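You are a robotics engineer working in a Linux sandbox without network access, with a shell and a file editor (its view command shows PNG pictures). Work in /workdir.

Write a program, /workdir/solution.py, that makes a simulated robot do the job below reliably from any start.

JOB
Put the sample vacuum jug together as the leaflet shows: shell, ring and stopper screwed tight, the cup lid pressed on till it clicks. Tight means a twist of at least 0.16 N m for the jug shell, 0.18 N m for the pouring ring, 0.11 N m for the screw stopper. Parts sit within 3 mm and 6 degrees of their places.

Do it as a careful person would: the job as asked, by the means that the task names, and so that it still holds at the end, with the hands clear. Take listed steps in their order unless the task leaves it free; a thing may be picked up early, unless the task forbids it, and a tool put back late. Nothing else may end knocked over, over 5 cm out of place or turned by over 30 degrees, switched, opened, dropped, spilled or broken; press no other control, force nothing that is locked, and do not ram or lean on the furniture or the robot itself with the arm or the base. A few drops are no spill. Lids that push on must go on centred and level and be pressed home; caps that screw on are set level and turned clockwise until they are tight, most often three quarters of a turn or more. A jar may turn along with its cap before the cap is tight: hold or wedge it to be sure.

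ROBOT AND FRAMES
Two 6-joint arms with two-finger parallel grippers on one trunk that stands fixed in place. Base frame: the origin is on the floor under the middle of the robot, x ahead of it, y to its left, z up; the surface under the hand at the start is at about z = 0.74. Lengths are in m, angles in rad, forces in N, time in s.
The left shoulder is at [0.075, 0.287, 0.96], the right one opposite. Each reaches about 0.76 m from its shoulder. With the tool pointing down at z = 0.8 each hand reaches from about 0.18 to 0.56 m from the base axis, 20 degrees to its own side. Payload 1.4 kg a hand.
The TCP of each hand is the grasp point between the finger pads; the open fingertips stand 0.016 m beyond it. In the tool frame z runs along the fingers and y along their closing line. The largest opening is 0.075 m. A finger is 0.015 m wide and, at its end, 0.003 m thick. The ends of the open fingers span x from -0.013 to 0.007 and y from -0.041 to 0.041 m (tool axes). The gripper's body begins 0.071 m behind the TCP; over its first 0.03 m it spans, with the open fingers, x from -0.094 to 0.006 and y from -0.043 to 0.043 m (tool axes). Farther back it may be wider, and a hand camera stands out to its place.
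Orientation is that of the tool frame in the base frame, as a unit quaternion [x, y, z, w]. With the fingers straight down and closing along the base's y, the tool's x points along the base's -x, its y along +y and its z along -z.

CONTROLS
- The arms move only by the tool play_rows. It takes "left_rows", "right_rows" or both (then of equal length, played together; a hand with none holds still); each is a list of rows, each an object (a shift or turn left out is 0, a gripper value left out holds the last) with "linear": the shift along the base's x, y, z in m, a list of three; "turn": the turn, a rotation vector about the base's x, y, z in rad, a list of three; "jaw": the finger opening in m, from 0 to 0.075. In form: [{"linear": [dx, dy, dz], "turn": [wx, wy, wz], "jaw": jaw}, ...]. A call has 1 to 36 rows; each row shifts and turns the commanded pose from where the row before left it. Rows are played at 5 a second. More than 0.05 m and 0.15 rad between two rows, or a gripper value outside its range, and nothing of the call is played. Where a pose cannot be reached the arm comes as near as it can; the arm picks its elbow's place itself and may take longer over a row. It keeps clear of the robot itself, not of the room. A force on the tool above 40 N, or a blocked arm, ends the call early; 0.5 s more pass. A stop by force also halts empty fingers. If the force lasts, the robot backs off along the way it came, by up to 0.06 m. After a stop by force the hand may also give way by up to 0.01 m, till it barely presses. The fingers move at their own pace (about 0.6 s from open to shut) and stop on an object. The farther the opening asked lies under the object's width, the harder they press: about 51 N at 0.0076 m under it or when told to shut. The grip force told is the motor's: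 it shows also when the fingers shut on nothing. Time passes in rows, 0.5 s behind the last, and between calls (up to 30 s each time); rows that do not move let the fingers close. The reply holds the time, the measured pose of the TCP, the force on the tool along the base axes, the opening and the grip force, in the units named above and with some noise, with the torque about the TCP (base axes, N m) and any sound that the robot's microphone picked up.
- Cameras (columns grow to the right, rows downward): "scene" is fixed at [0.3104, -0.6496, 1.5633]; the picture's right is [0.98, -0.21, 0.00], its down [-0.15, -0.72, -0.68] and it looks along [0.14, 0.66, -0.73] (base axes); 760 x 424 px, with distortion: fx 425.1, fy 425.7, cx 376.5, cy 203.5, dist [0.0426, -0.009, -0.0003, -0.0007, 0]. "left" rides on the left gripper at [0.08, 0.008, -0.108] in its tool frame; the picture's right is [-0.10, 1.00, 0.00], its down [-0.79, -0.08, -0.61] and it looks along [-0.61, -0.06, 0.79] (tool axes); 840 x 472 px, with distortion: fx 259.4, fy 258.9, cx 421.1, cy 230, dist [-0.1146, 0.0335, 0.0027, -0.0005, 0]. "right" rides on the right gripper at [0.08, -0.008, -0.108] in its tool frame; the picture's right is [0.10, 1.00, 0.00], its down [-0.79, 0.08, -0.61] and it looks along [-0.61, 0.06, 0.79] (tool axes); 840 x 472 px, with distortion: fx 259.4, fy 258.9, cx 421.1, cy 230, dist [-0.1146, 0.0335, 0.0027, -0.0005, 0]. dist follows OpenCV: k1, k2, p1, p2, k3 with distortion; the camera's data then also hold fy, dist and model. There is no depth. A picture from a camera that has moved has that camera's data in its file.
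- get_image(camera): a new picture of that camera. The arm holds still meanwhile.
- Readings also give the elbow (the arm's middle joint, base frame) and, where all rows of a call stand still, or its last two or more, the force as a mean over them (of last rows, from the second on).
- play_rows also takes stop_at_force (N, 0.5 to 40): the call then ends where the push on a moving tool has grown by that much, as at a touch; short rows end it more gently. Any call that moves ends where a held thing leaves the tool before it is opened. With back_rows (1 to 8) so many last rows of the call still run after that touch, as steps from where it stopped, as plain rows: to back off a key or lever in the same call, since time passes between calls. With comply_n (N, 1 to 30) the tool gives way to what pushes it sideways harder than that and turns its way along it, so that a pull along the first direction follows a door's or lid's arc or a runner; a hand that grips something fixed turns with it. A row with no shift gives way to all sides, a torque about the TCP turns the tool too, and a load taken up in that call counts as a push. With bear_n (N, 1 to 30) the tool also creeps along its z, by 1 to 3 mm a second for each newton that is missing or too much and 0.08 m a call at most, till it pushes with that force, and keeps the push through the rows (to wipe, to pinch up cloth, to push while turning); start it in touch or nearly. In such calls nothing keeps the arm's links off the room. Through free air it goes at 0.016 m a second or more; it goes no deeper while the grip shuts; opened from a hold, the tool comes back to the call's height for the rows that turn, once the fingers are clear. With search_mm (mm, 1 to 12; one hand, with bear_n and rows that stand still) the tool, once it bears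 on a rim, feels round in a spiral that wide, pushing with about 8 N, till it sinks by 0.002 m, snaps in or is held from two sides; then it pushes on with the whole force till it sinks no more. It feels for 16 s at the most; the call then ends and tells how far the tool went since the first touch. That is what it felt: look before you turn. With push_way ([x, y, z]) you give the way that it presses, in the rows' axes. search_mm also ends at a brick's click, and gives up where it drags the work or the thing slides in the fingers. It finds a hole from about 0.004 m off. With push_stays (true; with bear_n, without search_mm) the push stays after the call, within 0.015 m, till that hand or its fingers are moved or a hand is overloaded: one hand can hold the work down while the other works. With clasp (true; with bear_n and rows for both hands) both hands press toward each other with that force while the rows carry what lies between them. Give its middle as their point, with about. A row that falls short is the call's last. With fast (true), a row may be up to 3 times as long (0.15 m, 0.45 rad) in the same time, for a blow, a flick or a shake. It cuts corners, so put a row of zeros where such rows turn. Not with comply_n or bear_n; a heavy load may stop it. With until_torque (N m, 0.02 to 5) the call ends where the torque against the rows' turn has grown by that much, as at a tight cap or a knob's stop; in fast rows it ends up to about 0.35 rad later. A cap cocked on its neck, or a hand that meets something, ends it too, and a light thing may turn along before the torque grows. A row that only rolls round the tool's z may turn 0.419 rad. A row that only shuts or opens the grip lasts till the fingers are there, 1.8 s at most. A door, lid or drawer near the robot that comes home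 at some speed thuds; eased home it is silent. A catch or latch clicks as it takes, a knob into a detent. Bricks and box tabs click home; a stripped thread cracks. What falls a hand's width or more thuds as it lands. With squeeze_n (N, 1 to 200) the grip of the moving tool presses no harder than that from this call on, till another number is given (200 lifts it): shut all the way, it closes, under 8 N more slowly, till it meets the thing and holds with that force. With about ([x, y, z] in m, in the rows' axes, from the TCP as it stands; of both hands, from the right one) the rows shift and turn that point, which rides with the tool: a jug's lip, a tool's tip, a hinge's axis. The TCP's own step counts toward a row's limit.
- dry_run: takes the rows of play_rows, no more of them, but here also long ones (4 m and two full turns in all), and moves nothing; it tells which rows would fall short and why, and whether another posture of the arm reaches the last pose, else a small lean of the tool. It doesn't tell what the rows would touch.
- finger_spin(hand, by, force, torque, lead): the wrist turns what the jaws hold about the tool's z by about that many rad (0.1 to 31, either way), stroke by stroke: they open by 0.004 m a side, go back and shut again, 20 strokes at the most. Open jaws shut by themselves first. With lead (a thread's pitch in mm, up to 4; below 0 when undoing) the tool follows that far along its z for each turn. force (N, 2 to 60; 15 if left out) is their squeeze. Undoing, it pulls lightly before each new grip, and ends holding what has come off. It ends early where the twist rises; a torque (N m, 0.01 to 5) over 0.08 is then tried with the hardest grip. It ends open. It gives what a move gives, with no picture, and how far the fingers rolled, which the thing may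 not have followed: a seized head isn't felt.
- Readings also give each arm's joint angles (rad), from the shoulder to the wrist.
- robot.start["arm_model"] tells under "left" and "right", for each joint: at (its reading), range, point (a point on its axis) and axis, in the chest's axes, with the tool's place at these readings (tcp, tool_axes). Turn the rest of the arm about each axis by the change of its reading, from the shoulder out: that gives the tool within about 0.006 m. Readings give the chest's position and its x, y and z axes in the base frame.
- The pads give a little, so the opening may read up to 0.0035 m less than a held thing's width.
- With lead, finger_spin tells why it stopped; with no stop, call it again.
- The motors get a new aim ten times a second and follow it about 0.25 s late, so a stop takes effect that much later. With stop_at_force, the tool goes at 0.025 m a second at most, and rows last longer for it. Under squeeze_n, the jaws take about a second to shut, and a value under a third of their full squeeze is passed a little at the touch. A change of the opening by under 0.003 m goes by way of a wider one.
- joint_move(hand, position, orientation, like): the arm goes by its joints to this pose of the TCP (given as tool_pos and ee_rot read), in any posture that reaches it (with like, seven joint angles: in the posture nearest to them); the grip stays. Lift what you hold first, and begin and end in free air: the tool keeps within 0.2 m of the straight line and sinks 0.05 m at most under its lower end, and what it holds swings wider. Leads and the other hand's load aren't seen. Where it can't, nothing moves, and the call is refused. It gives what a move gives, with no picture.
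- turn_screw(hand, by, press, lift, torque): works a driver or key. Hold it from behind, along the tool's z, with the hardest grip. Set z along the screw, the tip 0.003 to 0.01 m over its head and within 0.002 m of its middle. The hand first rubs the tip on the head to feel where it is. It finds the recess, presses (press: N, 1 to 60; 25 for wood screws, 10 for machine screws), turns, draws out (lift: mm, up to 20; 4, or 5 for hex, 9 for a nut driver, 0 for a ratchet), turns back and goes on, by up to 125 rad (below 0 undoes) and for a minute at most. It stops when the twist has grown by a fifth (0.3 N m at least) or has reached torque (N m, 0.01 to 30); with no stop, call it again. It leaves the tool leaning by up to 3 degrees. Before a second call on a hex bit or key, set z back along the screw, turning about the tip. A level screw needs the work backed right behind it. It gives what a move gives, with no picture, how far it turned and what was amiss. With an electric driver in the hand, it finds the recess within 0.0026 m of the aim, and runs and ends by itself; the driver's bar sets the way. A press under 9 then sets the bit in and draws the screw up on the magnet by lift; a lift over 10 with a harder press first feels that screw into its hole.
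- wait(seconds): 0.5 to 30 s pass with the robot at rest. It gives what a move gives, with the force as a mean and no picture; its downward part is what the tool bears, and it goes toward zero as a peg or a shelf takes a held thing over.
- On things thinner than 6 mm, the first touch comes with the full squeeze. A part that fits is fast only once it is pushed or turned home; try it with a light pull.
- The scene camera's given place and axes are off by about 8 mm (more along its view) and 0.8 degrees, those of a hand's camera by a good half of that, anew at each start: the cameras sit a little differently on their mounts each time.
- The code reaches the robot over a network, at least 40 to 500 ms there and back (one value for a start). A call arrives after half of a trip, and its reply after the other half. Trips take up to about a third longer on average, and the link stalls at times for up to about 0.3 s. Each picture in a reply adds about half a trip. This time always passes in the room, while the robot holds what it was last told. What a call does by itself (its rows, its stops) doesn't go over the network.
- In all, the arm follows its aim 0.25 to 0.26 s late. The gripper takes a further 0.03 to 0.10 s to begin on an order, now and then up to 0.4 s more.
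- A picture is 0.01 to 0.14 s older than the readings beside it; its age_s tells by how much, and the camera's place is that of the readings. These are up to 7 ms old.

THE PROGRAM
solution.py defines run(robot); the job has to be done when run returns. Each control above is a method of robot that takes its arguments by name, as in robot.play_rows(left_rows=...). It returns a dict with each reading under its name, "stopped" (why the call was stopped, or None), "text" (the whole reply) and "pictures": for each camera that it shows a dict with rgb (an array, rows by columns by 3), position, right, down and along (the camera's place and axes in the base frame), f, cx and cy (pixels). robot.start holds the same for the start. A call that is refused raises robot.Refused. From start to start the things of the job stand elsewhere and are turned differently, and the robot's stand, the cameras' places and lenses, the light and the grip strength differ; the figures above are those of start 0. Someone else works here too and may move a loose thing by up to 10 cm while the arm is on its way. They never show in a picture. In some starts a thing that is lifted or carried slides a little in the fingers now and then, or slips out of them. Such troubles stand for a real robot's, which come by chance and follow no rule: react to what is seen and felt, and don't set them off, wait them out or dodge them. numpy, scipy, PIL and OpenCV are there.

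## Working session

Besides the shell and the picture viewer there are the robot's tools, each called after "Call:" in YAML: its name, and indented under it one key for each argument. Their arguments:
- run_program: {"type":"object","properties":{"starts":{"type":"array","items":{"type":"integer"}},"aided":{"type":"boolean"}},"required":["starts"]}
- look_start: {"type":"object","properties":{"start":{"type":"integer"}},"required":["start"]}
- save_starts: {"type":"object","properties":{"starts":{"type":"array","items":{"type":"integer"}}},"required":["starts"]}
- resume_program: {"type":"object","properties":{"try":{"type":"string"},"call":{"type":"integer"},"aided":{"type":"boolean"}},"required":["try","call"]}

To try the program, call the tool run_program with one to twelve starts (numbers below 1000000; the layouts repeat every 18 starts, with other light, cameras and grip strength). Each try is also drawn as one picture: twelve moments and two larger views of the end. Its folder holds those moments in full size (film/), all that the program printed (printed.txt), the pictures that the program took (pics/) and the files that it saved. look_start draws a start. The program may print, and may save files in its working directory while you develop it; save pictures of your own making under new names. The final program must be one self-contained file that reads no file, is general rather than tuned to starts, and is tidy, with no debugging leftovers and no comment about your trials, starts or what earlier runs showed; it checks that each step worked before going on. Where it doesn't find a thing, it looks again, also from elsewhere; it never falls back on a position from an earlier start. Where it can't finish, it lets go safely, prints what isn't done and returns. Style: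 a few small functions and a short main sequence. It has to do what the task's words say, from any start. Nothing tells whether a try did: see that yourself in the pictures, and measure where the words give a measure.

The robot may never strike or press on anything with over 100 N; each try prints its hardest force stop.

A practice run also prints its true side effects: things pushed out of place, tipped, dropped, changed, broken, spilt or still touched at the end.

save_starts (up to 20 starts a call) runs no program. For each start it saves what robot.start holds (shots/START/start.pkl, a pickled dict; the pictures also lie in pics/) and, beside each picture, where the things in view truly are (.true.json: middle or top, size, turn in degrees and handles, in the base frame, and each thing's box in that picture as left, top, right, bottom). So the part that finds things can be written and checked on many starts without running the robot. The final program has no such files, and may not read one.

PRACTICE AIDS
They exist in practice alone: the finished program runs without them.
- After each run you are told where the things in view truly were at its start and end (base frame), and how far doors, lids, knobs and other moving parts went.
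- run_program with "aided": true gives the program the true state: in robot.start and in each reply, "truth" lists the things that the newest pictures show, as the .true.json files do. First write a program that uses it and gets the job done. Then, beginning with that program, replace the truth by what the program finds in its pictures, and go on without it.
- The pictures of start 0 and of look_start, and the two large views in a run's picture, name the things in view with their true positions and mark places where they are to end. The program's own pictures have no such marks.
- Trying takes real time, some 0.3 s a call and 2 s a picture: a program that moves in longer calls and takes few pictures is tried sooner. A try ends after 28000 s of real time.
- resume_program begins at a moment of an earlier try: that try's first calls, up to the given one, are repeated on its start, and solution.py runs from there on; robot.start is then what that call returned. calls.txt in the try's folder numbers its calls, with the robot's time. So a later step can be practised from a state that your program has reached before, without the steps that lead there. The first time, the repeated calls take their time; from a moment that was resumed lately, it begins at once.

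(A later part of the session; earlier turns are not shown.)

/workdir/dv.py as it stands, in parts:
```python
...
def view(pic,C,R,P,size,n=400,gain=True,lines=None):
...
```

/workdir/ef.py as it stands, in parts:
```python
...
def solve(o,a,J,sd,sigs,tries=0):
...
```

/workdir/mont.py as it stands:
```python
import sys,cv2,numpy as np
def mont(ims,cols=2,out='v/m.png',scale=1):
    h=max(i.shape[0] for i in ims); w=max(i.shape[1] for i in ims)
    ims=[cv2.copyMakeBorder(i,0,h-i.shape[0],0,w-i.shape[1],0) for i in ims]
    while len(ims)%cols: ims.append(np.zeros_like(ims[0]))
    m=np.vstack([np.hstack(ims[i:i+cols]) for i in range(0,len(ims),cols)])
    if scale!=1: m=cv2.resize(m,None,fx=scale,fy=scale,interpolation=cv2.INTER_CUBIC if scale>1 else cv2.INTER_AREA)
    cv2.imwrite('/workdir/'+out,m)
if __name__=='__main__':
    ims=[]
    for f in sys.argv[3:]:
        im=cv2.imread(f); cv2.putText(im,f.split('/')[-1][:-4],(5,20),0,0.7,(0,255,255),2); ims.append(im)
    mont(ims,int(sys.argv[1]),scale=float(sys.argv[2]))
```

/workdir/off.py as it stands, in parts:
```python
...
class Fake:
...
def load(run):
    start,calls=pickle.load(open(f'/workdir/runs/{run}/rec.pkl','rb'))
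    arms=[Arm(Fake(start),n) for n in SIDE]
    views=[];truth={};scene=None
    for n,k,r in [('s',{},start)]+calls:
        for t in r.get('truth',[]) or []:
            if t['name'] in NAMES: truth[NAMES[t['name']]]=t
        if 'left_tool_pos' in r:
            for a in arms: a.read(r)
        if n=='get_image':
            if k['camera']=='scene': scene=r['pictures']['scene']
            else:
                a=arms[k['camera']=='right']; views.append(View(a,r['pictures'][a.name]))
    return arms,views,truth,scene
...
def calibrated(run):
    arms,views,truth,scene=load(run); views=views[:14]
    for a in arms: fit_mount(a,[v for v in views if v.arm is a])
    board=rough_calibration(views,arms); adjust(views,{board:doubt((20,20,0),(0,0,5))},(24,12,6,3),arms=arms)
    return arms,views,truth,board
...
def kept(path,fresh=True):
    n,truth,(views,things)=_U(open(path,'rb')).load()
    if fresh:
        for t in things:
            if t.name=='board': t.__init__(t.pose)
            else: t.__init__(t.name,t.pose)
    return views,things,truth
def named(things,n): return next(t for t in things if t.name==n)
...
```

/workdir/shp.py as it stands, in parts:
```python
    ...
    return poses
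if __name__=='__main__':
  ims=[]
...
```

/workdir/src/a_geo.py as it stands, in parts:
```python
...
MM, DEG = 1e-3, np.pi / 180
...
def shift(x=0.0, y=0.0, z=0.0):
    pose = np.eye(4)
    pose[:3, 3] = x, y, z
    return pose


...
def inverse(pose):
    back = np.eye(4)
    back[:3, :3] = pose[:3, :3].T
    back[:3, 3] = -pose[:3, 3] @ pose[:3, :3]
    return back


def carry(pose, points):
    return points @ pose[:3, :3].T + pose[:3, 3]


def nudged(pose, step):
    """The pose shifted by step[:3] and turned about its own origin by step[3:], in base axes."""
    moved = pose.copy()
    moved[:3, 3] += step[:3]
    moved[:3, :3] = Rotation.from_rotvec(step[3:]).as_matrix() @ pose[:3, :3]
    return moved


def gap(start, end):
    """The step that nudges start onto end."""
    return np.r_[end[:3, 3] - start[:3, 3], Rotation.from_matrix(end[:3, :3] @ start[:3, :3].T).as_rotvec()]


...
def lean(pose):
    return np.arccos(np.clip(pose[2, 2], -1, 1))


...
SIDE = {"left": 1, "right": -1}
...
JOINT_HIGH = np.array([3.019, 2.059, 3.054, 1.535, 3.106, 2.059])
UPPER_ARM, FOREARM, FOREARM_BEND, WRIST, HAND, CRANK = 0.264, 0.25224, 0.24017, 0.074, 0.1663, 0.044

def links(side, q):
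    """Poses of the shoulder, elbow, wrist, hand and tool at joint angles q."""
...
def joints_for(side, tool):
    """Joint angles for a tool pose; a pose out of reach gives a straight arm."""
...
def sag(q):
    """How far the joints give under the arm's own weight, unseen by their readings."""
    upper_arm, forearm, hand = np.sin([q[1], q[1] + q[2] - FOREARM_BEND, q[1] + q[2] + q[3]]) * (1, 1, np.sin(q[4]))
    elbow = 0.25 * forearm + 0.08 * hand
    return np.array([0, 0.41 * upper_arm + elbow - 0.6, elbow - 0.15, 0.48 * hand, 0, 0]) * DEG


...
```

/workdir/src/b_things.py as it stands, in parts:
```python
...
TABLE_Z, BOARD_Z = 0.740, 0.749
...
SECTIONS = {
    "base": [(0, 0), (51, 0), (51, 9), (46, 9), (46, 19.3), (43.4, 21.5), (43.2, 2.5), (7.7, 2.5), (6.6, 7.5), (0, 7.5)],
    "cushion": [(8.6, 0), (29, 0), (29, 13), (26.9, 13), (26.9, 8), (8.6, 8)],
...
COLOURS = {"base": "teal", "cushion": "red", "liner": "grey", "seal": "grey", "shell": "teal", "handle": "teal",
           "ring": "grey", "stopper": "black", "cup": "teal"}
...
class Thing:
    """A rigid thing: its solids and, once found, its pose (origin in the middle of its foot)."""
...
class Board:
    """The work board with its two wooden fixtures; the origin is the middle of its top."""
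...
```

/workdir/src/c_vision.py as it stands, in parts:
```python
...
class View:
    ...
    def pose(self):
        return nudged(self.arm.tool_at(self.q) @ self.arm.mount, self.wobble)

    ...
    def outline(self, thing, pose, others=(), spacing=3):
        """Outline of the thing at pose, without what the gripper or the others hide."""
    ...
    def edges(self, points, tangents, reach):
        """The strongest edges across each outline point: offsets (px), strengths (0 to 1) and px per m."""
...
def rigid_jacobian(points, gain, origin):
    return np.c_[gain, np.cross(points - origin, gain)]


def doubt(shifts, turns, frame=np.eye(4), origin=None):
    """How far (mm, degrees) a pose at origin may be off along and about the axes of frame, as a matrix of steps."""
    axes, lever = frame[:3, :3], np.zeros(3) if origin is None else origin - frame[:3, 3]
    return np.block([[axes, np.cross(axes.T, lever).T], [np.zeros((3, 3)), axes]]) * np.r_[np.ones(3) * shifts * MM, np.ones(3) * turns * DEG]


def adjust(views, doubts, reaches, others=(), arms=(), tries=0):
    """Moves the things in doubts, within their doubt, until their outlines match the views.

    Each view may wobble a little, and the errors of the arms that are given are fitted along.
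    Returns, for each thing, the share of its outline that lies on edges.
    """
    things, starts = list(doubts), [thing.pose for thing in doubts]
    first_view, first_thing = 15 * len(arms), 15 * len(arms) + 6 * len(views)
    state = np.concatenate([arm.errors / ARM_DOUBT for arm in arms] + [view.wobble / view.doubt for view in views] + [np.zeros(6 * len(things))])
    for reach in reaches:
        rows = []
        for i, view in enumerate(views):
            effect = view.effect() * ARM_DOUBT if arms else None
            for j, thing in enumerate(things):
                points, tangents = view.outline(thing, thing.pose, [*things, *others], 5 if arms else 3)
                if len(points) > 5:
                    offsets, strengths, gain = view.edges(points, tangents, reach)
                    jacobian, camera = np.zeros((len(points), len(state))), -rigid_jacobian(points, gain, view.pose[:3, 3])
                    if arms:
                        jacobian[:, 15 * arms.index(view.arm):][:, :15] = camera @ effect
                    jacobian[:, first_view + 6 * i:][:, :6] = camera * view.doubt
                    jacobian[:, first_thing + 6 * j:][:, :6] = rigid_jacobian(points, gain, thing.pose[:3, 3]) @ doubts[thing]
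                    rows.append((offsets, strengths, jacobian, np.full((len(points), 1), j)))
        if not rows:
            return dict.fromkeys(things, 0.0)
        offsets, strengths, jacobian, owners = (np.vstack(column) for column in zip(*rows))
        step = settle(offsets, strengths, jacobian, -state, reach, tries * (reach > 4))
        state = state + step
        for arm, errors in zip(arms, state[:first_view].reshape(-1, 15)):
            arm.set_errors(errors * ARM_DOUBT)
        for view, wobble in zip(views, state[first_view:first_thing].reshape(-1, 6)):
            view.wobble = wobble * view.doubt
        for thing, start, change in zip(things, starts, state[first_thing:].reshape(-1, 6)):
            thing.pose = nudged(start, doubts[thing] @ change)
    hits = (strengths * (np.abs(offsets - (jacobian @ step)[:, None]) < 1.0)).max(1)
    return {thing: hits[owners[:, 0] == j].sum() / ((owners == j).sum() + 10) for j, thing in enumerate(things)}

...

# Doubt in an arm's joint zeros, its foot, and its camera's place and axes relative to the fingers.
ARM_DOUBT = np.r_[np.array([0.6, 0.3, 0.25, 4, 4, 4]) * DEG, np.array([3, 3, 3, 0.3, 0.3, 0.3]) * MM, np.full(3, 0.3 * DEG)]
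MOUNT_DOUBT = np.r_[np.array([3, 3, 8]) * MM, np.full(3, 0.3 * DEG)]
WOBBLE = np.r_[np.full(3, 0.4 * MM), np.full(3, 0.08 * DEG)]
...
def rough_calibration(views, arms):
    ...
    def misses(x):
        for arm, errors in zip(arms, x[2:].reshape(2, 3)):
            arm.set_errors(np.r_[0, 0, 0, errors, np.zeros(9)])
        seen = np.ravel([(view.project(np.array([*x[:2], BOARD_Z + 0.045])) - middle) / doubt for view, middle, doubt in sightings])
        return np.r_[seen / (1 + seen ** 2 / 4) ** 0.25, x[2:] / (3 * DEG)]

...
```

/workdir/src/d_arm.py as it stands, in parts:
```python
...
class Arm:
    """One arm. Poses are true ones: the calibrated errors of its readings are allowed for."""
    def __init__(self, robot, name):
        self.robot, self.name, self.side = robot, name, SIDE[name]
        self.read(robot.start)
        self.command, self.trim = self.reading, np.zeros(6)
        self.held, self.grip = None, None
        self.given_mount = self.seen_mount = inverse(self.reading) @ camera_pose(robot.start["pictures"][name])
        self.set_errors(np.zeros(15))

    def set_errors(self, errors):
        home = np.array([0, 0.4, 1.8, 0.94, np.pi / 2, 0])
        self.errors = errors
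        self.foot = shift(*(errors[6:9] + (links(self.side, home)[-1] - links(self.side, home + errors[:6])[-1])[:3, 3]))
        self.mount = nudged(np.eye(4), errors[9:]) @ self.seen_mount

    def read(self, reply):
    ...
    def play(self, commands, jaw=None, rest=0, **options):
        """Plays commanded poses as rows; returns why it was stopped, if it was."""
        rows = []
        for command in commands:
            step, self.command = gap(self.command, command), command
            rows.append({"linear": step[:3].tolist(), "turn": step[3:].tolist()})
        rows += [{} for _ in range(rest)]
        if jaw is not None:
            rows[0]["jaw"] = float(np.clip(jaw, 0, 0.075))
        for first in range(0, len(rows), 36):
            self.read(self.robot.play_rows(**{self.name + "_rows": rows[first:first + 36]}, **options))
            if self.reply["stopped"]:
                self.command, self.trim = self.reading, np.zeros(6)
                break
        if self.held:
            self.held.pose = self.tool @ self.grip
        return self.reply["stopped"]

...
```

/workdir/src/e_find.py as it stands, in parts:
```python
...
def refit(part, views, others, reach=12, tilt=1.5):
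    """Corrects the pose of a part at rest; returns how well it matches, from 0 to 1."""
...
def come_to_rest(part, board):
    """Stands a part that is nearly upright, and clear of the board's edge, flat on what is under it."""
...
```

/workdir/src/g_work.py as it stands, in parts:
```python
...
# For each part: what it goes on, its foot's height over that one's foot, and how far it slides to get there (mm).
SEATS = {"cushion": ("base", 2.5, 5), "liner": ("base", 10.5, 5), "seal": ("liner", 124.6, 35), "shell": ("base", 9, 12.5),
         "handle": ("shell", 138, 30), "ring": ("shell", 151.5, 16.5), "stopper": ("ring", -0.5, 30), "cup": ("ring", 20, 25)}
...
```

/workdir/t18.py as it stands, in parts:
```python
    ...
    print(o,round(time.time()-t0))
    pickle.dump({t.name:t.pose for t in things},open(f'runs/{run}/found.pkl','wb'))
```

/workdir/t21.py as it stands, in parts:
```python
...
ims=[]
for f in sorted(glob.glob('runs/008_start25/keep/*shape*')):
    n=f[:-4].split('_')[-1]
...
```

View /workdir/runs/009_start25/film.png

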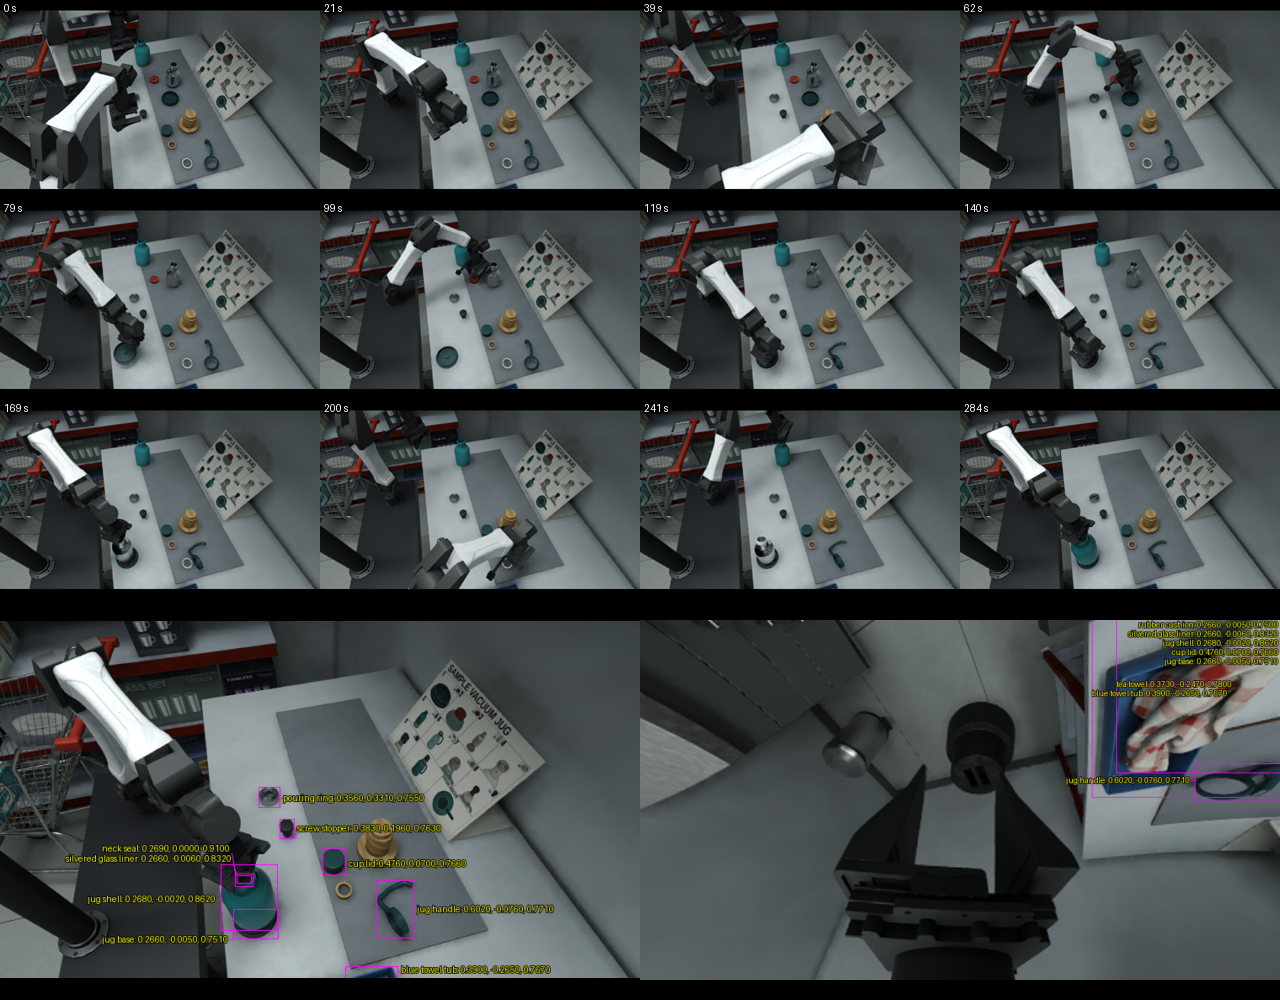

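```bash
cd /workdir && python3 - <<'EOF'
p='src/b_things.py'; s=open(p).read()
s=s.replace('"base": [(0, 0), (51, 0), (51, 9), (46, 9), (46, 19.3), (43.4, 21.5), (43.2, 2.5), (7.7, 2.5), (6.6, 7.5), (0, 7.5)]','"base": [(0, 0), (51, 0.6), (51, 9.5), (46, 9.5), (46, 19.9), (43.4, 22), (43.2, 3.1), (7.7, 3.1), (6.6, 8.1), (0, 8.1)]')
open(p,'w').write(s)
p='src/g_work.py'; s=open(p).read()
s=s.replace('"cushion": ("base", 2.5, 5), "liner": ("base", 10.5, 5)','"cushion": ("base", 3.3, 5), "liner": ("base", 11.7, 5)').replace('"shell": ("base", 9, 12.5)','"shell": ("base", 9.5, 12.5)')
open(p,'w').write(s)
EOF
cat > t25.py <<'EOF'
from off import *
import copy
def rebind(views,arms):
    for v in views: v.arm=arms[v.arm.name=='right']
    return views
sv,things,truth=kept(glob.glob('runs/008_start25/keep/*survey*')[0]); arms=[sv[0].arm,sv[-1].arm]; board=things[0]
close={f[:-4].split('_')[-1]:rebind(kept(f)[0],arms) for f in sorted(glob.glob('runs/008_start25/keep/*shape*'))}
tests=[]
for f in sorted(glob.glob('runs/009_start25/keep/*')):
    tag=f[:-4].split('/')[-1].split('_')
    if tag[1] in('hover','done') and tag[2]!='seal' or tag[1]=='hover' or f.endswith('077_align_cushion.pkl'):
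        v,th,tr=kept(f); n='base' if tag[1]!='hover' else tag[2]; tests.append(('_'.join(tag),rebind(v,arms)[0],n,th,tr[n]))
def report():
    for a in arms: print(' ',a.name,a.errors/np.r_[[DEG]*6,[MM]*6,[DEG]*3])
    for tag,v,n,th,t in tests:
        p=named(th,n); p.pose=shift(*t['centre'])@shift(z=-p.height/2); p.pose[2,3]=round(p.pose[2,3]/.009*1-.74/.009)*.009+.74; p0=p.pose; v.wobble=np.zeros(6); v.doubt=WOBBLE/10
        m=adjust([v],{p:doubt(4,1,p0@shift(z=p.height/2),p0[:3,3])},(12,5,3,2),th,tries=200)[p]
        print('  ',tag,v.arm.name,round(m,2),(carry(p.pose,p.middle)-carry(p0,p.middle))/MM,gap(p0,p.pose)[3:5]/DEG)
def cal(views):
    doubts = {part: doubt((5, 5, 0), 0) if lean(part.pose) < 1e-3 else doubt((3, 3, 2), 2) for part in things[1:]}
    t=time.time(); m=adjust(views,{board: doubt((5, 5, 0), (0, 0, 1)), **doubts},(10,5,3),arms=arms); print('cal',len(views),round(time.time()-t),'wobble rms',np.sqrt(np.mean([(v.wobble/np.repeat([MM,DEG],3))**2 for v in views],0)))
    print('  xy err',{p.name[:3]:((carry(p.pose,p.middle)-truth[p.name]['centre'])/MM)[:2].round(1).tolist() for p in things[1:]})
report()
cal(sv+[vs[3] for vs in close.values()]); report()
cal(sv+[v for vs in close.values() for v in vs[1:4:2]]); report()
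EOF
python3 t25.py
```

```text
  left [ 0.176  0.416  0.057  1.23  -0.385  2.973 -0.597  1.18   1.156  0.311  0.137 -0.014  0.041 -0.142 -0.112]
  right [ 0.499  0.194  0.009 -1.951  1.667  0.38  -1.264 -0.759  1.44   0.24   0.01   0.108 -0.264 -0.122 -0.011]
   034_hover_base left 0.54 [-1.133  1.033  0.003] [0.537 0.15 ]
   058_done_base left 0.57 [-2.719  0.935  4.433] [-0.411  0.357]
   061_hover_cushion left 0.65 [ 0.843  1.19  -3.508] [-0.467  0.821]
   077_align_cushion left 0.45 [-3.021  0.851  4.705] [-0.542  0.363]
   102_done_cushion left 0.52 [-3.878  0.145  4.672] [-0.367  0.39 ]
   105_hover_liner left 0.45 [ 1.741 -0.068 -2.203] [-0.035 -0.927]
   144_done_liner left 0.35 [ 0.03  -1.641  1.533] [-0.102  0.069]
   147_hover_seal right 0.63 [-1.949  1.146 -1.8  ] [ 0.247 -0.082]
   179_hover_shell left 0.51 [2.116 1.231 1.138] [ 0.658 -0.227]
cal 23 9 wobble rms [0.204 0.479 0.256 0.137 0.079 0.099]
  xy err {'she': [1.6, 0.6], 'bas': [0.5, 0.2], 'cus': [0.6, 0.6], 'cup': [-0.6, 0.0], 'lin': [1.0, 0.0], 'rin': [-0.0, 0.9], 'sto': [-0.6, 0.8], 'han': [-0.3, -0.2], 'sea': [-0.9, -0.4]}
  left [ 0.131  0.114 -0.082  1.562 -0.411  2.972  0.521  0.697  0.998  0.455  0.153  0.069  0.059 -0.092 -0.129]
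  right [ 0.195  0.013 -0.017 -1.863  1.538  0.209 -0.905 -0.755  1.322  0.307  0.193 -0.027 -0.176  0.006 -0.153]
   034_hover_base left 0.54 [0.181 0.553 0.341] [0.467 0.076]
   058_done_base left 0.57 [-1.216  0.167  4.068] [-0.478  0.358]
   061_hover_cushion left 0.65 [ 2.023  0.752 -3.155] [-0.476  0.821]
   077_align_cushion left 0.46 [-1.531  0.07   4.449] [-0.602  0.37 ]
   102_done_cushion left 0.53 [-2.401 -0.608  4.434] [-0.444  0.401]
   105_hover_liner left 0.45 [ 2.172 -0.56  -1.717] [-0.071 -0.993]
   144_done_liner left 0.3 [ 0.382 -1.394  1.262] [-0.053 -0.002]
   147_hover_seal right 0.64 [-0.644  0.48  -1.327] [ 0.253 -0.097]
   179_hover_shell left 0.52 [2.437 0.221 1.573] [ 0.66  -0.237]
cal 32 11 wobble rms [0.234 0.617 0.307 0.134 0.077 0.107]
  xy err {'she': [1.5, 0.6], 'bas': [0.5, 0.1], 'cus': [0.5, 0.5], 'cup': [-0.5, -0.0], 'lin': [0.9, 0.0], 'rin': [-0.0, 0.9], 'sto': [-0.4, 0.8], 'han': [-0.1, -0.3], 'sea': [-0.9, -0.3]}
  left [ 0.058  0.072 -0.001  1.531 -0.453  2.988  0.482  0.634  0.792  0.499  0.033 -0.093  0.038 -0.112 -0.038]
  right [ 0.269 -0.055  0.012 -1.868  1.584  0.345 -0.649 -0.623  1.414  0.361  0.324  0.006 -0.191 -0.001 -0.252]
   034_hover_base left 0.54 [0.14  0.553 0.286] [0.469 0.088]
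   058_done_base left 0.57 [-1.086  0.287  3.983] [-0.481  0.348]
   061_hover_cushion left 0.64 [ 1.86   0.643 -3.107] [-0.45   0.837]
   077_align_cushion left 0.46 [-1.325  0.183  4.414] [-0.614  0.366]
   102_done_cushion left 0.52 [-2.194 -0.505  4.395] [-0.452  0.392]
   105_hover_liner left 0.44 [ 2.072 -0.445 -1.784] [-0.053 -0.984]
   144_done_liner left 0.31 [ 0.436 -0.912  1.289] [-0.015 -0.04 ]
   147_hover_seal right 0.64 [-0.617  0.91  -1.1  ] [ 0.27  -0.108]
   179_hover_shell left 0.51 [2.235 0.105 1.555] [ 0.683 -0.291]
```

```bash
cd /workdir && cat > kfit.py <<'EOF'
# free pose of each view against truth, with information matrix -> regress kinematic error models
from off import *
def true_things(things,truth):
    out=[]
    for t in things:
        if t.name=='board':
            c=truth['board']['centre']; out.append(Board(shift(c[0],c[1],BOARD_Z))); continue
        tr=truth.get(t.name)
        if tr is None or tr['tilt']>1 or t.name=='handle': continue
        p=Thing(t.name); p.pose=shift(*tr['centre'])@shift(z=-p.height/2)
        for f in (.74,.749):
            if abs(p.pose[2,3]-f)<.0015: p.pose[2,3]=f; out.append(p)
    return out
def measure(v,things,hide):
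    v.doubt=np.r_[[3*MM]*3,[.6*DEG]*3]; v.wobble=np.zeros(6); nominal=v.pose
    ds={t:doubt((.3,.3,0),0) for t in things}; starts=[t.pose for t in things]
    m=adjust([v],ds,(12,5,3,2),hide,tries=200)
    H=np.zeros((6,6))
    for t in things:
        p,tg=v.outline(t,t.pose,things+hide)
        if len(p)>5:
            o,s,g=v.edges(p,tg,2); w=(s*(abs(o)<1)).max(1); J=rigid_jacobian(p,g,v.pose[:3,3]); h=J.T@(J*w[:,None])/4
            L=np.c_[np.eye(3),-np.cross(np.eye(3),t.pose[:3,3]-v.pose[:3,3]).T*-1].T  # marginalise a 0.4 mm shift of the thing
            A=np.r_[np.eye(3),np.zeros((3,3))]; h=h-h@A@np.linalg.solve(A.T@h@A+np.eye(3)/(.4*MM)**2,A.T@h); H+=h
    for t,s in zip(things,starts): t.pose=s
    return v.pose,H
if __name__=='__main__':
    out=[]
    for f in sorted(sum([glob.glob(f'runs/{r}/keep/*') for r in sys.argv[2:]],[])):
        views,things,truth=kept(f); T=true_things(things,truth); hide=[t for t in things if t.name not in [x.name for x in T]]
        tag=f.split('/')[-1][:-4]
        if 'align' in tag or 'held' in tag: T=[t for t in T if t.name!=tag.split('_')[-1]]
        for v in views:
            pose,H=measure(v,T,hide); out.append(dict(tag=tag,side=v.arm.side,q=v.q,pose=pose,H=H,mount=v.arm.seen_mount,errors=v.arm.errors.copy(),held=v.arm.held.name if v.arm.held else None))
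    pickle.dump(out,open(sys.argv[1],'wb')); print(len(out))
EOF
time python3 kfit.py /tmp/k25.pkl 008_start25 009_start25
cat > kreg.py <<'EOF'
from off import *
from scipy.optimize import least_squares
home=np.array([0,0.4,1.8,0.94,np.pi/2,0])
def model(d,x):
    e=x[:15]*ARM_DOUBT; side=d['side']; q=d['q']
    foot=shift(*(e[6:9]+(links(side,home)[-1]-links(side,home+e[:6])[-1])[:3,3]))
    ua,fa,h=np.sin([q[1],q[1]+q[2]-FOREARM_BEND,q[1]+q[2]+q[3]])*(1,1,np.sin(q[4]))
    ex=np.array([0,x[15]*ua+x[16]*(.25*fa+.08*h)/.3,x[17]*(.25*fa+.08*h)/.3,x[18]*h,x[19]*np.cos(q[4])*np.cos(q[1]+q[2]+q[3]),0])*DEG*.3
    sh=shift(.06,.3*side,.96); tilt=sh@nudged(np.eye(4),np.r_[0,0,0,x[20:22]*.3*DEG,0])@inverse(sh)
    gain=x[22:28]*(q-home)*0.003
    return foot@tilt@links(side,q+e[:6]+sag(q)+ex+gain)[-1]@nudged(np.eye(4),e[9:])@d['mount']
W=np.r_[[.3*MM]*3,[.06*DEG]*3]
def fit(D,free):
    Ls=[np.linalg.cholesky(np.linalg.inv(np.linalg.inv(d['H']+np.eye(6))+np.diag(W**2))).T for d in D]
    def full(y): x=np.zeros(28); x[free]=y; return x
    def res(y):
        x=full(y); r=[L@gap(model(d,x),d['pose']) for d,L in zip(D,Ls)]
        return np.r_[np.concatenate([a/(1+a@a/12)**.25 for a in r]),y]
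    s=least_squares(res,np.zeros(len(free))); return full(s.x),s.cost*2
if __name__=='__main__':
  for f in sys.argv[1:]:
   A=pickle.load(open(f,'rb'))
   for side in (1,-1):
    D=[d for d in A if d['side']==side and np.linalg.eigvalsh(d['H'])[3]>1e4]
    for name,ex in (('plain',[]),('flex',range(15,20)),('tilt',(20,21)),('gain',range(22,28)),('all',range(15,28))):
        x,c=fit(D,list(range(15))+list(ex)); print(side,len(D),name,round(c),(x[:6]*ARM_DOUBT[:6]/DEG).round(2),x[list(ex)].round(2))
        if name in os.environ.get('S',''):
            for d in D:
                if 'shape' not in d['tag']:
                    tip=inverse(d['mount']); print('    ',d['tag'],d['q'].round(1),gap(model(d,x)@tip,d['pose']@tip)/np.repeat([MM,DEG],3))
EOF
S=plain python3 kreg.py /tmp/k25.pkl | cut -c1-150
```

```text
85
1 62 plain 860 [-0.14 -0.17  0.24  1.39 -0.5   2.92] []
     032_survey [-0.5  0.1  1.5  1.4  1.5 -0.5] [-0.489  1.8    0.161 -0.398 -0.118  0.133]
     032_survey [-0.2  0.4  1.2  1.1  1.7 -0.8] [-0.596  0.298 -0.186 -0.353 -0.237  0.097]
     032_survey [ 0.2  0.6  0.9  1.3  1.6 -0.6] [-0.386 -1.863 -0.399  0.135 -0.078 -0.034]
     032_survey [0.6 0.4 1.2 1.1 1.8 1. ] [-0.093 -1.278 -1.251  0.3   -0.09   0.074]
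     032_survey [ 0.9  0.4  1.3  1.4  1.6 -0.4] [-0.747 -1.481 -0.914  0.532 -0.273  0.108]
     032_survey [0.4 0.1 1.7 1.4 1.3 0.3] [-0.141 -1.667 -1.015  0.436 -0.262 -0.129]
     032_survey [-0.  -0.2  1.7  1.3  1.2 -1.1] [-0.549  0.087  0.603  0.072  0.006 -0.036]
     034_hover_base [0.  0.7 1.5 0.7 1.8 0.5] [-0.011 -0.518  0.058 -0.124 -0.149 -0.013]
     046_held_base [0.  0.7 1.5 0.7 1.8 0.5] [ 0.188 -0.165 -0.393 -0.175 -0.012  0.062]
     058_done_base [ 0.9  0.3  2.1  0.3  1.6 -0. ] [ 0.208 -0.083 -2.722  0.63  -0.389  0.112]
     061_hover_cushion [-0.3  0.8  1.4  0.7  1.6  0.2] [-0.373 -0.063  0.016 -0.106 -0.097  0.108]
     075_held_cushion [-0.3  0.8  1.4  0.7  1.6  0.2] [-0.27  -0.774 -0.497 -0.148 -0.021  0.055]
     077_align_cushion [ 1.   0.5  1.9  0.5  1.6 -0. ] [ 0.23  -0.063 -3.663  0.821 -0.437  0.199]
     083_align_cushion [ 1.   0.5  2.   0.4  1.6 -0. ] [ 0.577  0.004 -3.802  0.873 -0.484  0.205]
     098_align_cushion [ 1.   0.6  2.   0.3  1.6 -0. ] [ 1.248  1.154 -3.367  0.822 -0.465  0.028]
     102_done_cushion [ 1.   0.5  1.9  0.5  1.6 -0. ] [ 0.862  0.47  -3.842  0.755 -0.542  0.067]
     105_hover_liner [-0.1  0.7  1.   0.8  1.6  0. ] [-0.92   0.477  0.399 -0.151 -0.288  0.104]
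     116_held_liner [-0.1  0.7  1.1  0.8  1.6  0. ] [ 0.331 -0.06   0.063 -0.189 -0.047 -0.127]
     118_align_liner [1.  0.  2.  0.5 1.7 0.1] [-0.677 -1.556 -2.902  0.656 -0.294 -0.034]
     125_align_liner [1.  0.  2.1 0.4 1.7 0.1] [-0.862 -1.149 -2.413  0.615 -0.326 -0.161]
     140_align_liner [1.  0.1 2.1 0.3 1.7 0.1] [-0.835 -2.266 -2.826  0.713 -0.419  0.051]
     144_done_liner [ 1.  -0.   2.   0.5  1.7  0.1] [-1.867 -2.233 -1.935  0.657 -0.365 -0.262]
     179_hover_shell [-0.7  0.8  0.9  1.   1.6 -0.1] [-0.932  1.586 -1.479 -0.553 -0.279  0.108]
     193_held_shell [-0.7  0.7  0.9  1.   1.6 -0.1] [-0.182  1.158 -0.078 -0.355 -0.122  0.147]
     196_align_shell [1.  0.2 1.  1.4 1.6 0. ] [-1.642 -1.572 -1.135  0.513 -0.19  -0.125]
     210_align_shell [1.  0.  2.  0.5 1.6 0.1] [ 0.386 -1.147 -0.571  0.504 -0.679  0.082]
     221_align_shell [1.  0.  2.  0.6 1.6 0.1] [ 1.269 -0.719  0.201  0.501 -0.814  0.112]
1 62 flex 836 [-0.16  0.13  0.22  1.45 -0.51  2.93] [ 0.1  -1.22  0.29 -0.6  -1.2 ]
1 62 tilt 445 [-0.18  0.76 -0.07  1.38 -0.56  2.93] [ 0.28 -2.69]
1 62 gain 847 [-0.16 -0.24  0.3   1.47 -0.51  2.89] [ 0.4   0.72  0.56  0.55 -1.05 -0.12]
1 62 all 410 [-0.2   0.74  0.12  1.44 -0.57  2.93] [ 0.39 -0.07 -0.74 -0.07 -1.3   0.24 -2.72  0.17 -0.55  0.05  0.11 -0.2  -0.31]
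-1 23 plain 237 [ 0.5  -0.2   0.2  -2.    1.59  0.24] []
     032_survey [-0.5  0.1  1.5  1.4  1.5 -0.5] [-2.079 -1.578  0.671  0.501 -0.254 -0.203]
     032_survey [-0.2  0.5  1.1  1.1  1.8 -0.8] [-0.984 -1.975  1.153  0.479 -0.22  -0.166]
     032_survey [ 0.2  0.6  0.9  1.3  1.6 -0.6] [-0.688  0.5   -0.607  0.197 -0.08  -0.066]
     032_survey [0.6 0.4 1.2 1.1 1.8 1. ] [-0.783  1.098 -0.574 -0.032 -0.227 -0.082]
     032_survey [ 0.9  0.4  1.3  1.4  1.6 -0.4] [-0.765  0.706 -1.523 -0.341 -0.237 -0.251]
     032_survey [0.4 0.1 1.7 1.4 1.3 0.3] [-0.979  1.088 -0.099 -0.225 -0.143  0.024]
     032_survey [-0.  -0.2  1.7  1.3  1.2 -1.1] [-1.386 -0.479  1.705  0.032  0.12  -0.072]
     147_hover_seal [ 0.4  0.9  1.2  0.7  1.5 -0.1] [ 0.741 -0.466 -0.127  0.064 -0.201 -0.131]
     157_held_seal [ 0.4  0.9  1.2  0.7  1.5 -0.1] [ 0.946 -0.896 -0.658 -0.015 -0.125 -0.173]
     159_align_seal [1.  0.2 1.7 1.  1.6 0.2] [-0.587  1.294 -1.826 -0.317 -0.306 -0.09 ]
     163_align_seal [0.9 0.2 1.7 0.9 1.6 0.2] [-1.229  1.602 -2.164 -0.315 -0.267 -0.017]
     172_align_seal [0.9 0.2 1.8 0.8 1.6 0.2] [-1.247  1.324 -1.395 -0.281 -0.279  0.052]
     176_done_seal [0.9 0.2 1.6 1.  1.6 0.2] [-1.105  1.286 -1.931 -0.328 -0.231 -0.037]
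-1 23 flex 226 [ 0.48  0.13  0.09 -1.99  1.59  0.23] [-0.63 -0.02 -0.01 -0.52 -0.45]
-1 23 tilt 131 [ 0.49  0.5  -0.02 -1.99  1.53  0.36] [-0.07 -2.57]
-1 23 gain 225 [ 0.49  0.12  0.06 -2.05  1.6   0.25] [-0.23 -0.55  0.59  0.67 -0.47 -0.38]
-1 23 all 126 [ 0.5   0.41 -0.01 -1.95  1.54  0.37] [-0.11  0.94 -0.63  0.22 -0.56 -0.01 -2.61 -0.07 -0.29  0.13  0.05  0.04 -0.16]
real	0m40.942s
user	1m11.353s
sys	0m0.160s
```

```bash
cd /workdir && python3 - <<'EOF'
p='src/d_arm.py'; s=open(p).read()
s=s.replace('''        self.set_errors(np.zeros(15))''','''        self.set_errors(np.zeros(len(ARM_DOUBT)))''')
s=s.replace('''        self.foot = shift(*(errors[6:9] + (links(self.side, home)[-1] - links(self.side, home + errors[:6])[-1])[:3, 3]))
        self.mount = nudged(np.eye(4), errors[9:]) @ self.seen_mount''','''        tilted = nudged(np.eye(4), np.r_[0, 0, 0, errors[15:] + FOOT_TILT, 0])
        self.foot = shift(*(errors[6:9] + (links(self.side, home)[-1] - tilted @ links(self.side, home + errors[:6] + sag(home))[-1])[:3, 3])) @ tilted
        self.mount = nudged(np.eye(4), errors[9:15]) @ self.seen_mount''')
open(p,'w').write(s)
p='src/a_geo.py'; s=open(p).read()
s=s.replace("0.41 * upper_arm + elbow - 0.6, elbow - 0.15","0.41 * upper_arm + elbow, elbow - 0.15")
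s=s.replace("UPPER_ARM, FOREARM,","FOOT_TILT = np.array([0, -0.7]) * DEG\nUPPER_ARM, FOREARM,",1)
open(p,'w').write(s)
p='src/c_vision.py'; s=open(p).read()
s=s.replace("first_view, first_thing = 15 * len(arms), 15 * len(arms) + 6 * len(views)","first_view = len(ARM_DOUBT) * len(arms)\n    first_thing = first_view + 6 * len(views)")
s=s.replace("jacobian[:, 15 * arms.index(view.arm):][:, :15] = camera @ effect","jacobian[:, len(ARM_DOUBT) * arms.index(view.arm):][:, :len(ARM_DOUBT)] = camera @ effect")
s=s.replace("state[:first_view].reshape(-1, 15)","state[:first_view].reshape(-1, len(ARM_DOUBT))")
s=s.replace("np.full(3, 0.3 * DEG)]\nMOUNT","np.full(5, 0.3 * DEG)]\nMOUNT").replace("# Doubt in an arm's joint zeros, its foot, and its camera's place and axes relative to the fingers.","# Doubt in an arm's joint zeros, its foot's place, its camera's place and axes relative to the fingers, and its foot's tilt.")
s=s.replace("np.r_[0, 0, 0, errors, np.zeros(9)]","np.r_[0, 0, 0, errors, np.zeros(11)]")
open(p,'w').write(s)
EOF
cat > t26.py <<'EOF'
from off import *
U=np.r_[[DEG]*6,[MM]*6,[DEG]*5]
for run in sys.argv[1:]:
    arms,views,truth,board=calibrated(run)
    if os.path.exists(f'runs/{run}/found.pkl'): F=pickle.load(open(f'runs/{run}/found.pkl','rb')); parts=[Thing(n,F[n]) for n in COLOURS]
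    else: parts=kept(glob.glob(f'runs/{run}/keep/*survey*')[0])[1][1:]
    for p in parts: refit(p,views,[board]+parts,6); come_to_rest(p,board)
    doubts = {part: doubt((5, 5, 0), 0) if lean(part.pose) < 1e-3 else doubt((3, 3, 2), 2) for part in parts}
    m=adjust(views,{board: doubt((5, 5, 0), (0, 0, 1)), **doubts},(6,3,3),arms=arms)
    print(run,round(m[board],2),'wob',np.sqrt(np.mean([(v.wobble/np.repeat([MM,DEG],3))**2 for v in views],0)),'err',np.round([np.linalg.norm((carry(p.pose,p.middle)-truth[p.name]['centre'])[:2])/MM for p in parts],1))
    for a in arms: print('  ',(a.errors/U).round(2))
EOF
export OMP_NUM_THREADS=1 OPENBLAS_NUM_THREADS=1; (python3 t26.py 004_start0 004_start7 008_start25 > /tmp/a.txt 2>&1 &  python3 t26.py 004_start11 004_start14 005_start20 > /tmp/b.txt 2>&1; wait); cat /tmp/a.txt /tmp/b.txt
```

```text
004_start0 0.88 wob [0.136 0.101 0.086 0.056 0.034 0.071] err [0.6 1.5 1.  0.3 2.3 0.2 1.1 2.3 1.3]
   [ 0.62  0.03 -0.01  2.05  2.72 -1.42 -1.15  0.83  0.7  -0.01  0.08  0.01  0.15  0.29 -0.05 -0.17 -0.16]
   [ 0.25 -0.02 -0.13  5.57 -0.29  3.2   1.27 -0.3   1.03  0.05  0.1  -0.06  0.18  0.3  -0.06  0.2  -0.04]
004_start7 0.91 wob [0.112 0.145 0.092 0.056 0.04  0.071] err [1.2 1.2 2.  1.  2.4 0.6 0.5 0.1 0.5]
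   [ 0.13  0.44  0.01  1.13 -0.48  3.22  0.15  0.67  0.8   0.09 -0.02 -0.    0.06  0.05  0.    0.03 -0.18]
   [ 0.34  0.04  0.   -2.02  1.51  0.18 -0.59 -0.54  0.44  0.23 -0.13  0.04 -0.06  0.07  0.09  0.08 -0.19]
008_start25 0.9 wob [0.12  0.174 0.117 0.05  0.039 0.066] err [2.3 1.1 1.2 0.3 1.6 1.  0.7 0.6 0.8]
   [ 0.12  0.4   0.03  1.16 -0.46  3.03  0.16  0.56  1.16  0.04  0.08 -0.03  0.05  0.11 -0.07 -0.04 -0.16]
   [ 0.41  0.04 -0.   -2.    1.6   0.35 -0.79 -0.47  0.79  0.11  0.06  0.09 -0.28  0.05 -0.05  0.1  -0.11]
004_start11 0.86 wob [0.127 0.133 0.085 0.057 0.032 0.049] err [0.4 0.7 0.7 0.4 1.1 1.  0.6 0.9 0.6]
   [ 0.33  0.23  0.03 -2.77  1.25 -2.   -0.24  0.27  1.03 -0.07  0.04 -0.03  0.15 -0.03 -0.02 -0.05 -0.29]
   [ 0.39  0.23  0.06 -1.43  1.43 -1.42 -0.12  0.19  0.96 -0.01 -0.18  0.02  0.17 -0.18  0.13  0.1  -0.27]
004_start14 0.85 wob [0.112 0.135 0.121 0.07  0.036 0.082] err [0.3 0.6 0.7 0.1 1.2 1.7 0.3 0.2 0.5]
   [ 0.16  0.07 -0.03 -0.56  1.   -3.9  -0.32  0.74  0.84  0.05 -0.13 -0.01  0.   -0.03  0.12 -0.05 -0.15]
   [ 0.07 -0.23 -0.02  1.98  0.04 -3.08  0.11 -0.38  0.8  -0.07 -0.33  0.05 -0.01  0.24  0.23 -0.02  0.15]
005_start20 0.88 wob [0.153 0.171 0.111 0.076 0.045 0.094] err [0.6 0.7 1.4 1.3 2.7 1.1 1.7 0.8 1.6]
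   [-0.21  0.24  0.01  2.32 -0.85  2.56  1.35  1.37  0.55 -0.06  0.11 -0.03 -0.11  0.11 -0.09  0.15 -0.3 ]
   [ 0.66  0.25 -0.02  3.86  2.9  -0.5  -1.8  -0.81  1.21 -0.01 -0.18  0.03  0.09  0.07  0.13  0.11 -0.23]
```

```bash
cd /workdir && sed -i 's/FOOT_TILT = np.array(\[0, -0.7\])/FOOT_TILT = np.array([0, -0.88])/' src/a_geo.py
cat > t27.py <<'EOF'
from off import *
def jac(side,q):
    T=links(side,q)[-1]; return np.array([gap(T,links(side,q+e*1e-5)[-1])/1e-5 for e in np.eye(6)]).T
R=[]
for run,first in (('009_start25','008_start25'),('005_start20',None)):
    start,calls=pickle.load(open(f'runs/{run}/rec.pkl','rb'))
    if first: s0,c0=pickle.load(open(f'runs/{first}/rec.pkl','rb')); start=s0; calls=c0[:32]+calls
    arms=[Arm(Fake(start),n) for n in SIDE]
    for i,(n,k,r) in enumerate(calls):
        if n!='play_rows': continue
        for a in arms:
            rows=k.get(a.name+'_rows')
            if not rows: continue
            for row in rows: a.command=nudged(a.command,np.r_[row.get('linear',[0,0,0]),row.get('turn',[0,0,0])].astype(float))
            a.read(r)
            if r['stopped']: a.command=a.reading; continue
            R.append(np.r_[joints_for(a.side,a.command)-a.q,jac(a.side,a.q).T@np.r_[a.force,a.moment],a.q])
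R=np.array(R); print(len(R))
for j in range(6):
    d,t=R[:,j],R[:,6+j]; A=np.c_[d,np.ones(len(d))]; c=np.linalg.lstsq(A,t,rcond=None)[0]; print(j,c,'res',(t-A@c).std().round(3),'d deg pct',np.percentile(d/DEG,[2,25,50,75,98]).round(2))
im=np.full((600,1200,3),255,np.uint8)
for j in range(6):
    o=np.array([200+400*(j%3),150+300*(j//3)]); sx=180/np.abs(R[:,j]).max(); sy=140/np.abs(R[:,6+j]).max()
    cv2.line(im,(o[0]-190,o[1]),(o[0]+190,o[1]),(200,200,200)); cv2.line(im,(o[0],o[1]-140),(o[0],o[1]+140),(200,200,200))
    cv2.putText(im,f'J{j+1} x{np.abs(R[:,j]).max()/DEG:.1f}deg y{np.abs(R[:,6+j]).max():.2f}Nm',(o[0]-190,o[1]-130),0,.5,(0,0,0))
    for r in R: cv2.circle(im,(int(o[0]+r[j]*sx),int(o[1]-r[6+j]*sy)),1,(255,0,0),-1)
cv2.imwrite('v/m.png',im)
EOF
python3 t27.py
```

```text
262
0 [-7.475 -0.014] res 0.209 d deg pct [-0.31 -0.03  0.06  0.17  0.43]
1 [-70.532  -0.056] res 0.547 d deg pct [-0.86 -0.27  0.16  0.46  2.96]
2 [-61.666   0.078] res 0.449 d deg pct [-0.57 -0.1   0.16  0.46  3.13]
3 [-9.819 -0.047] res 0.231 d deg pct [-2.42 -0.58 -0.24  0.05  3.79]
4 [-8.515  0.009] res 0.095 d deg pct [-2.17 -0.12  0.06  0.15  0.64]
5 [-3.07  -0.002] res 0.038 d deg pct [-0.38 -0.06  0.07  0.22  0.72]
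```

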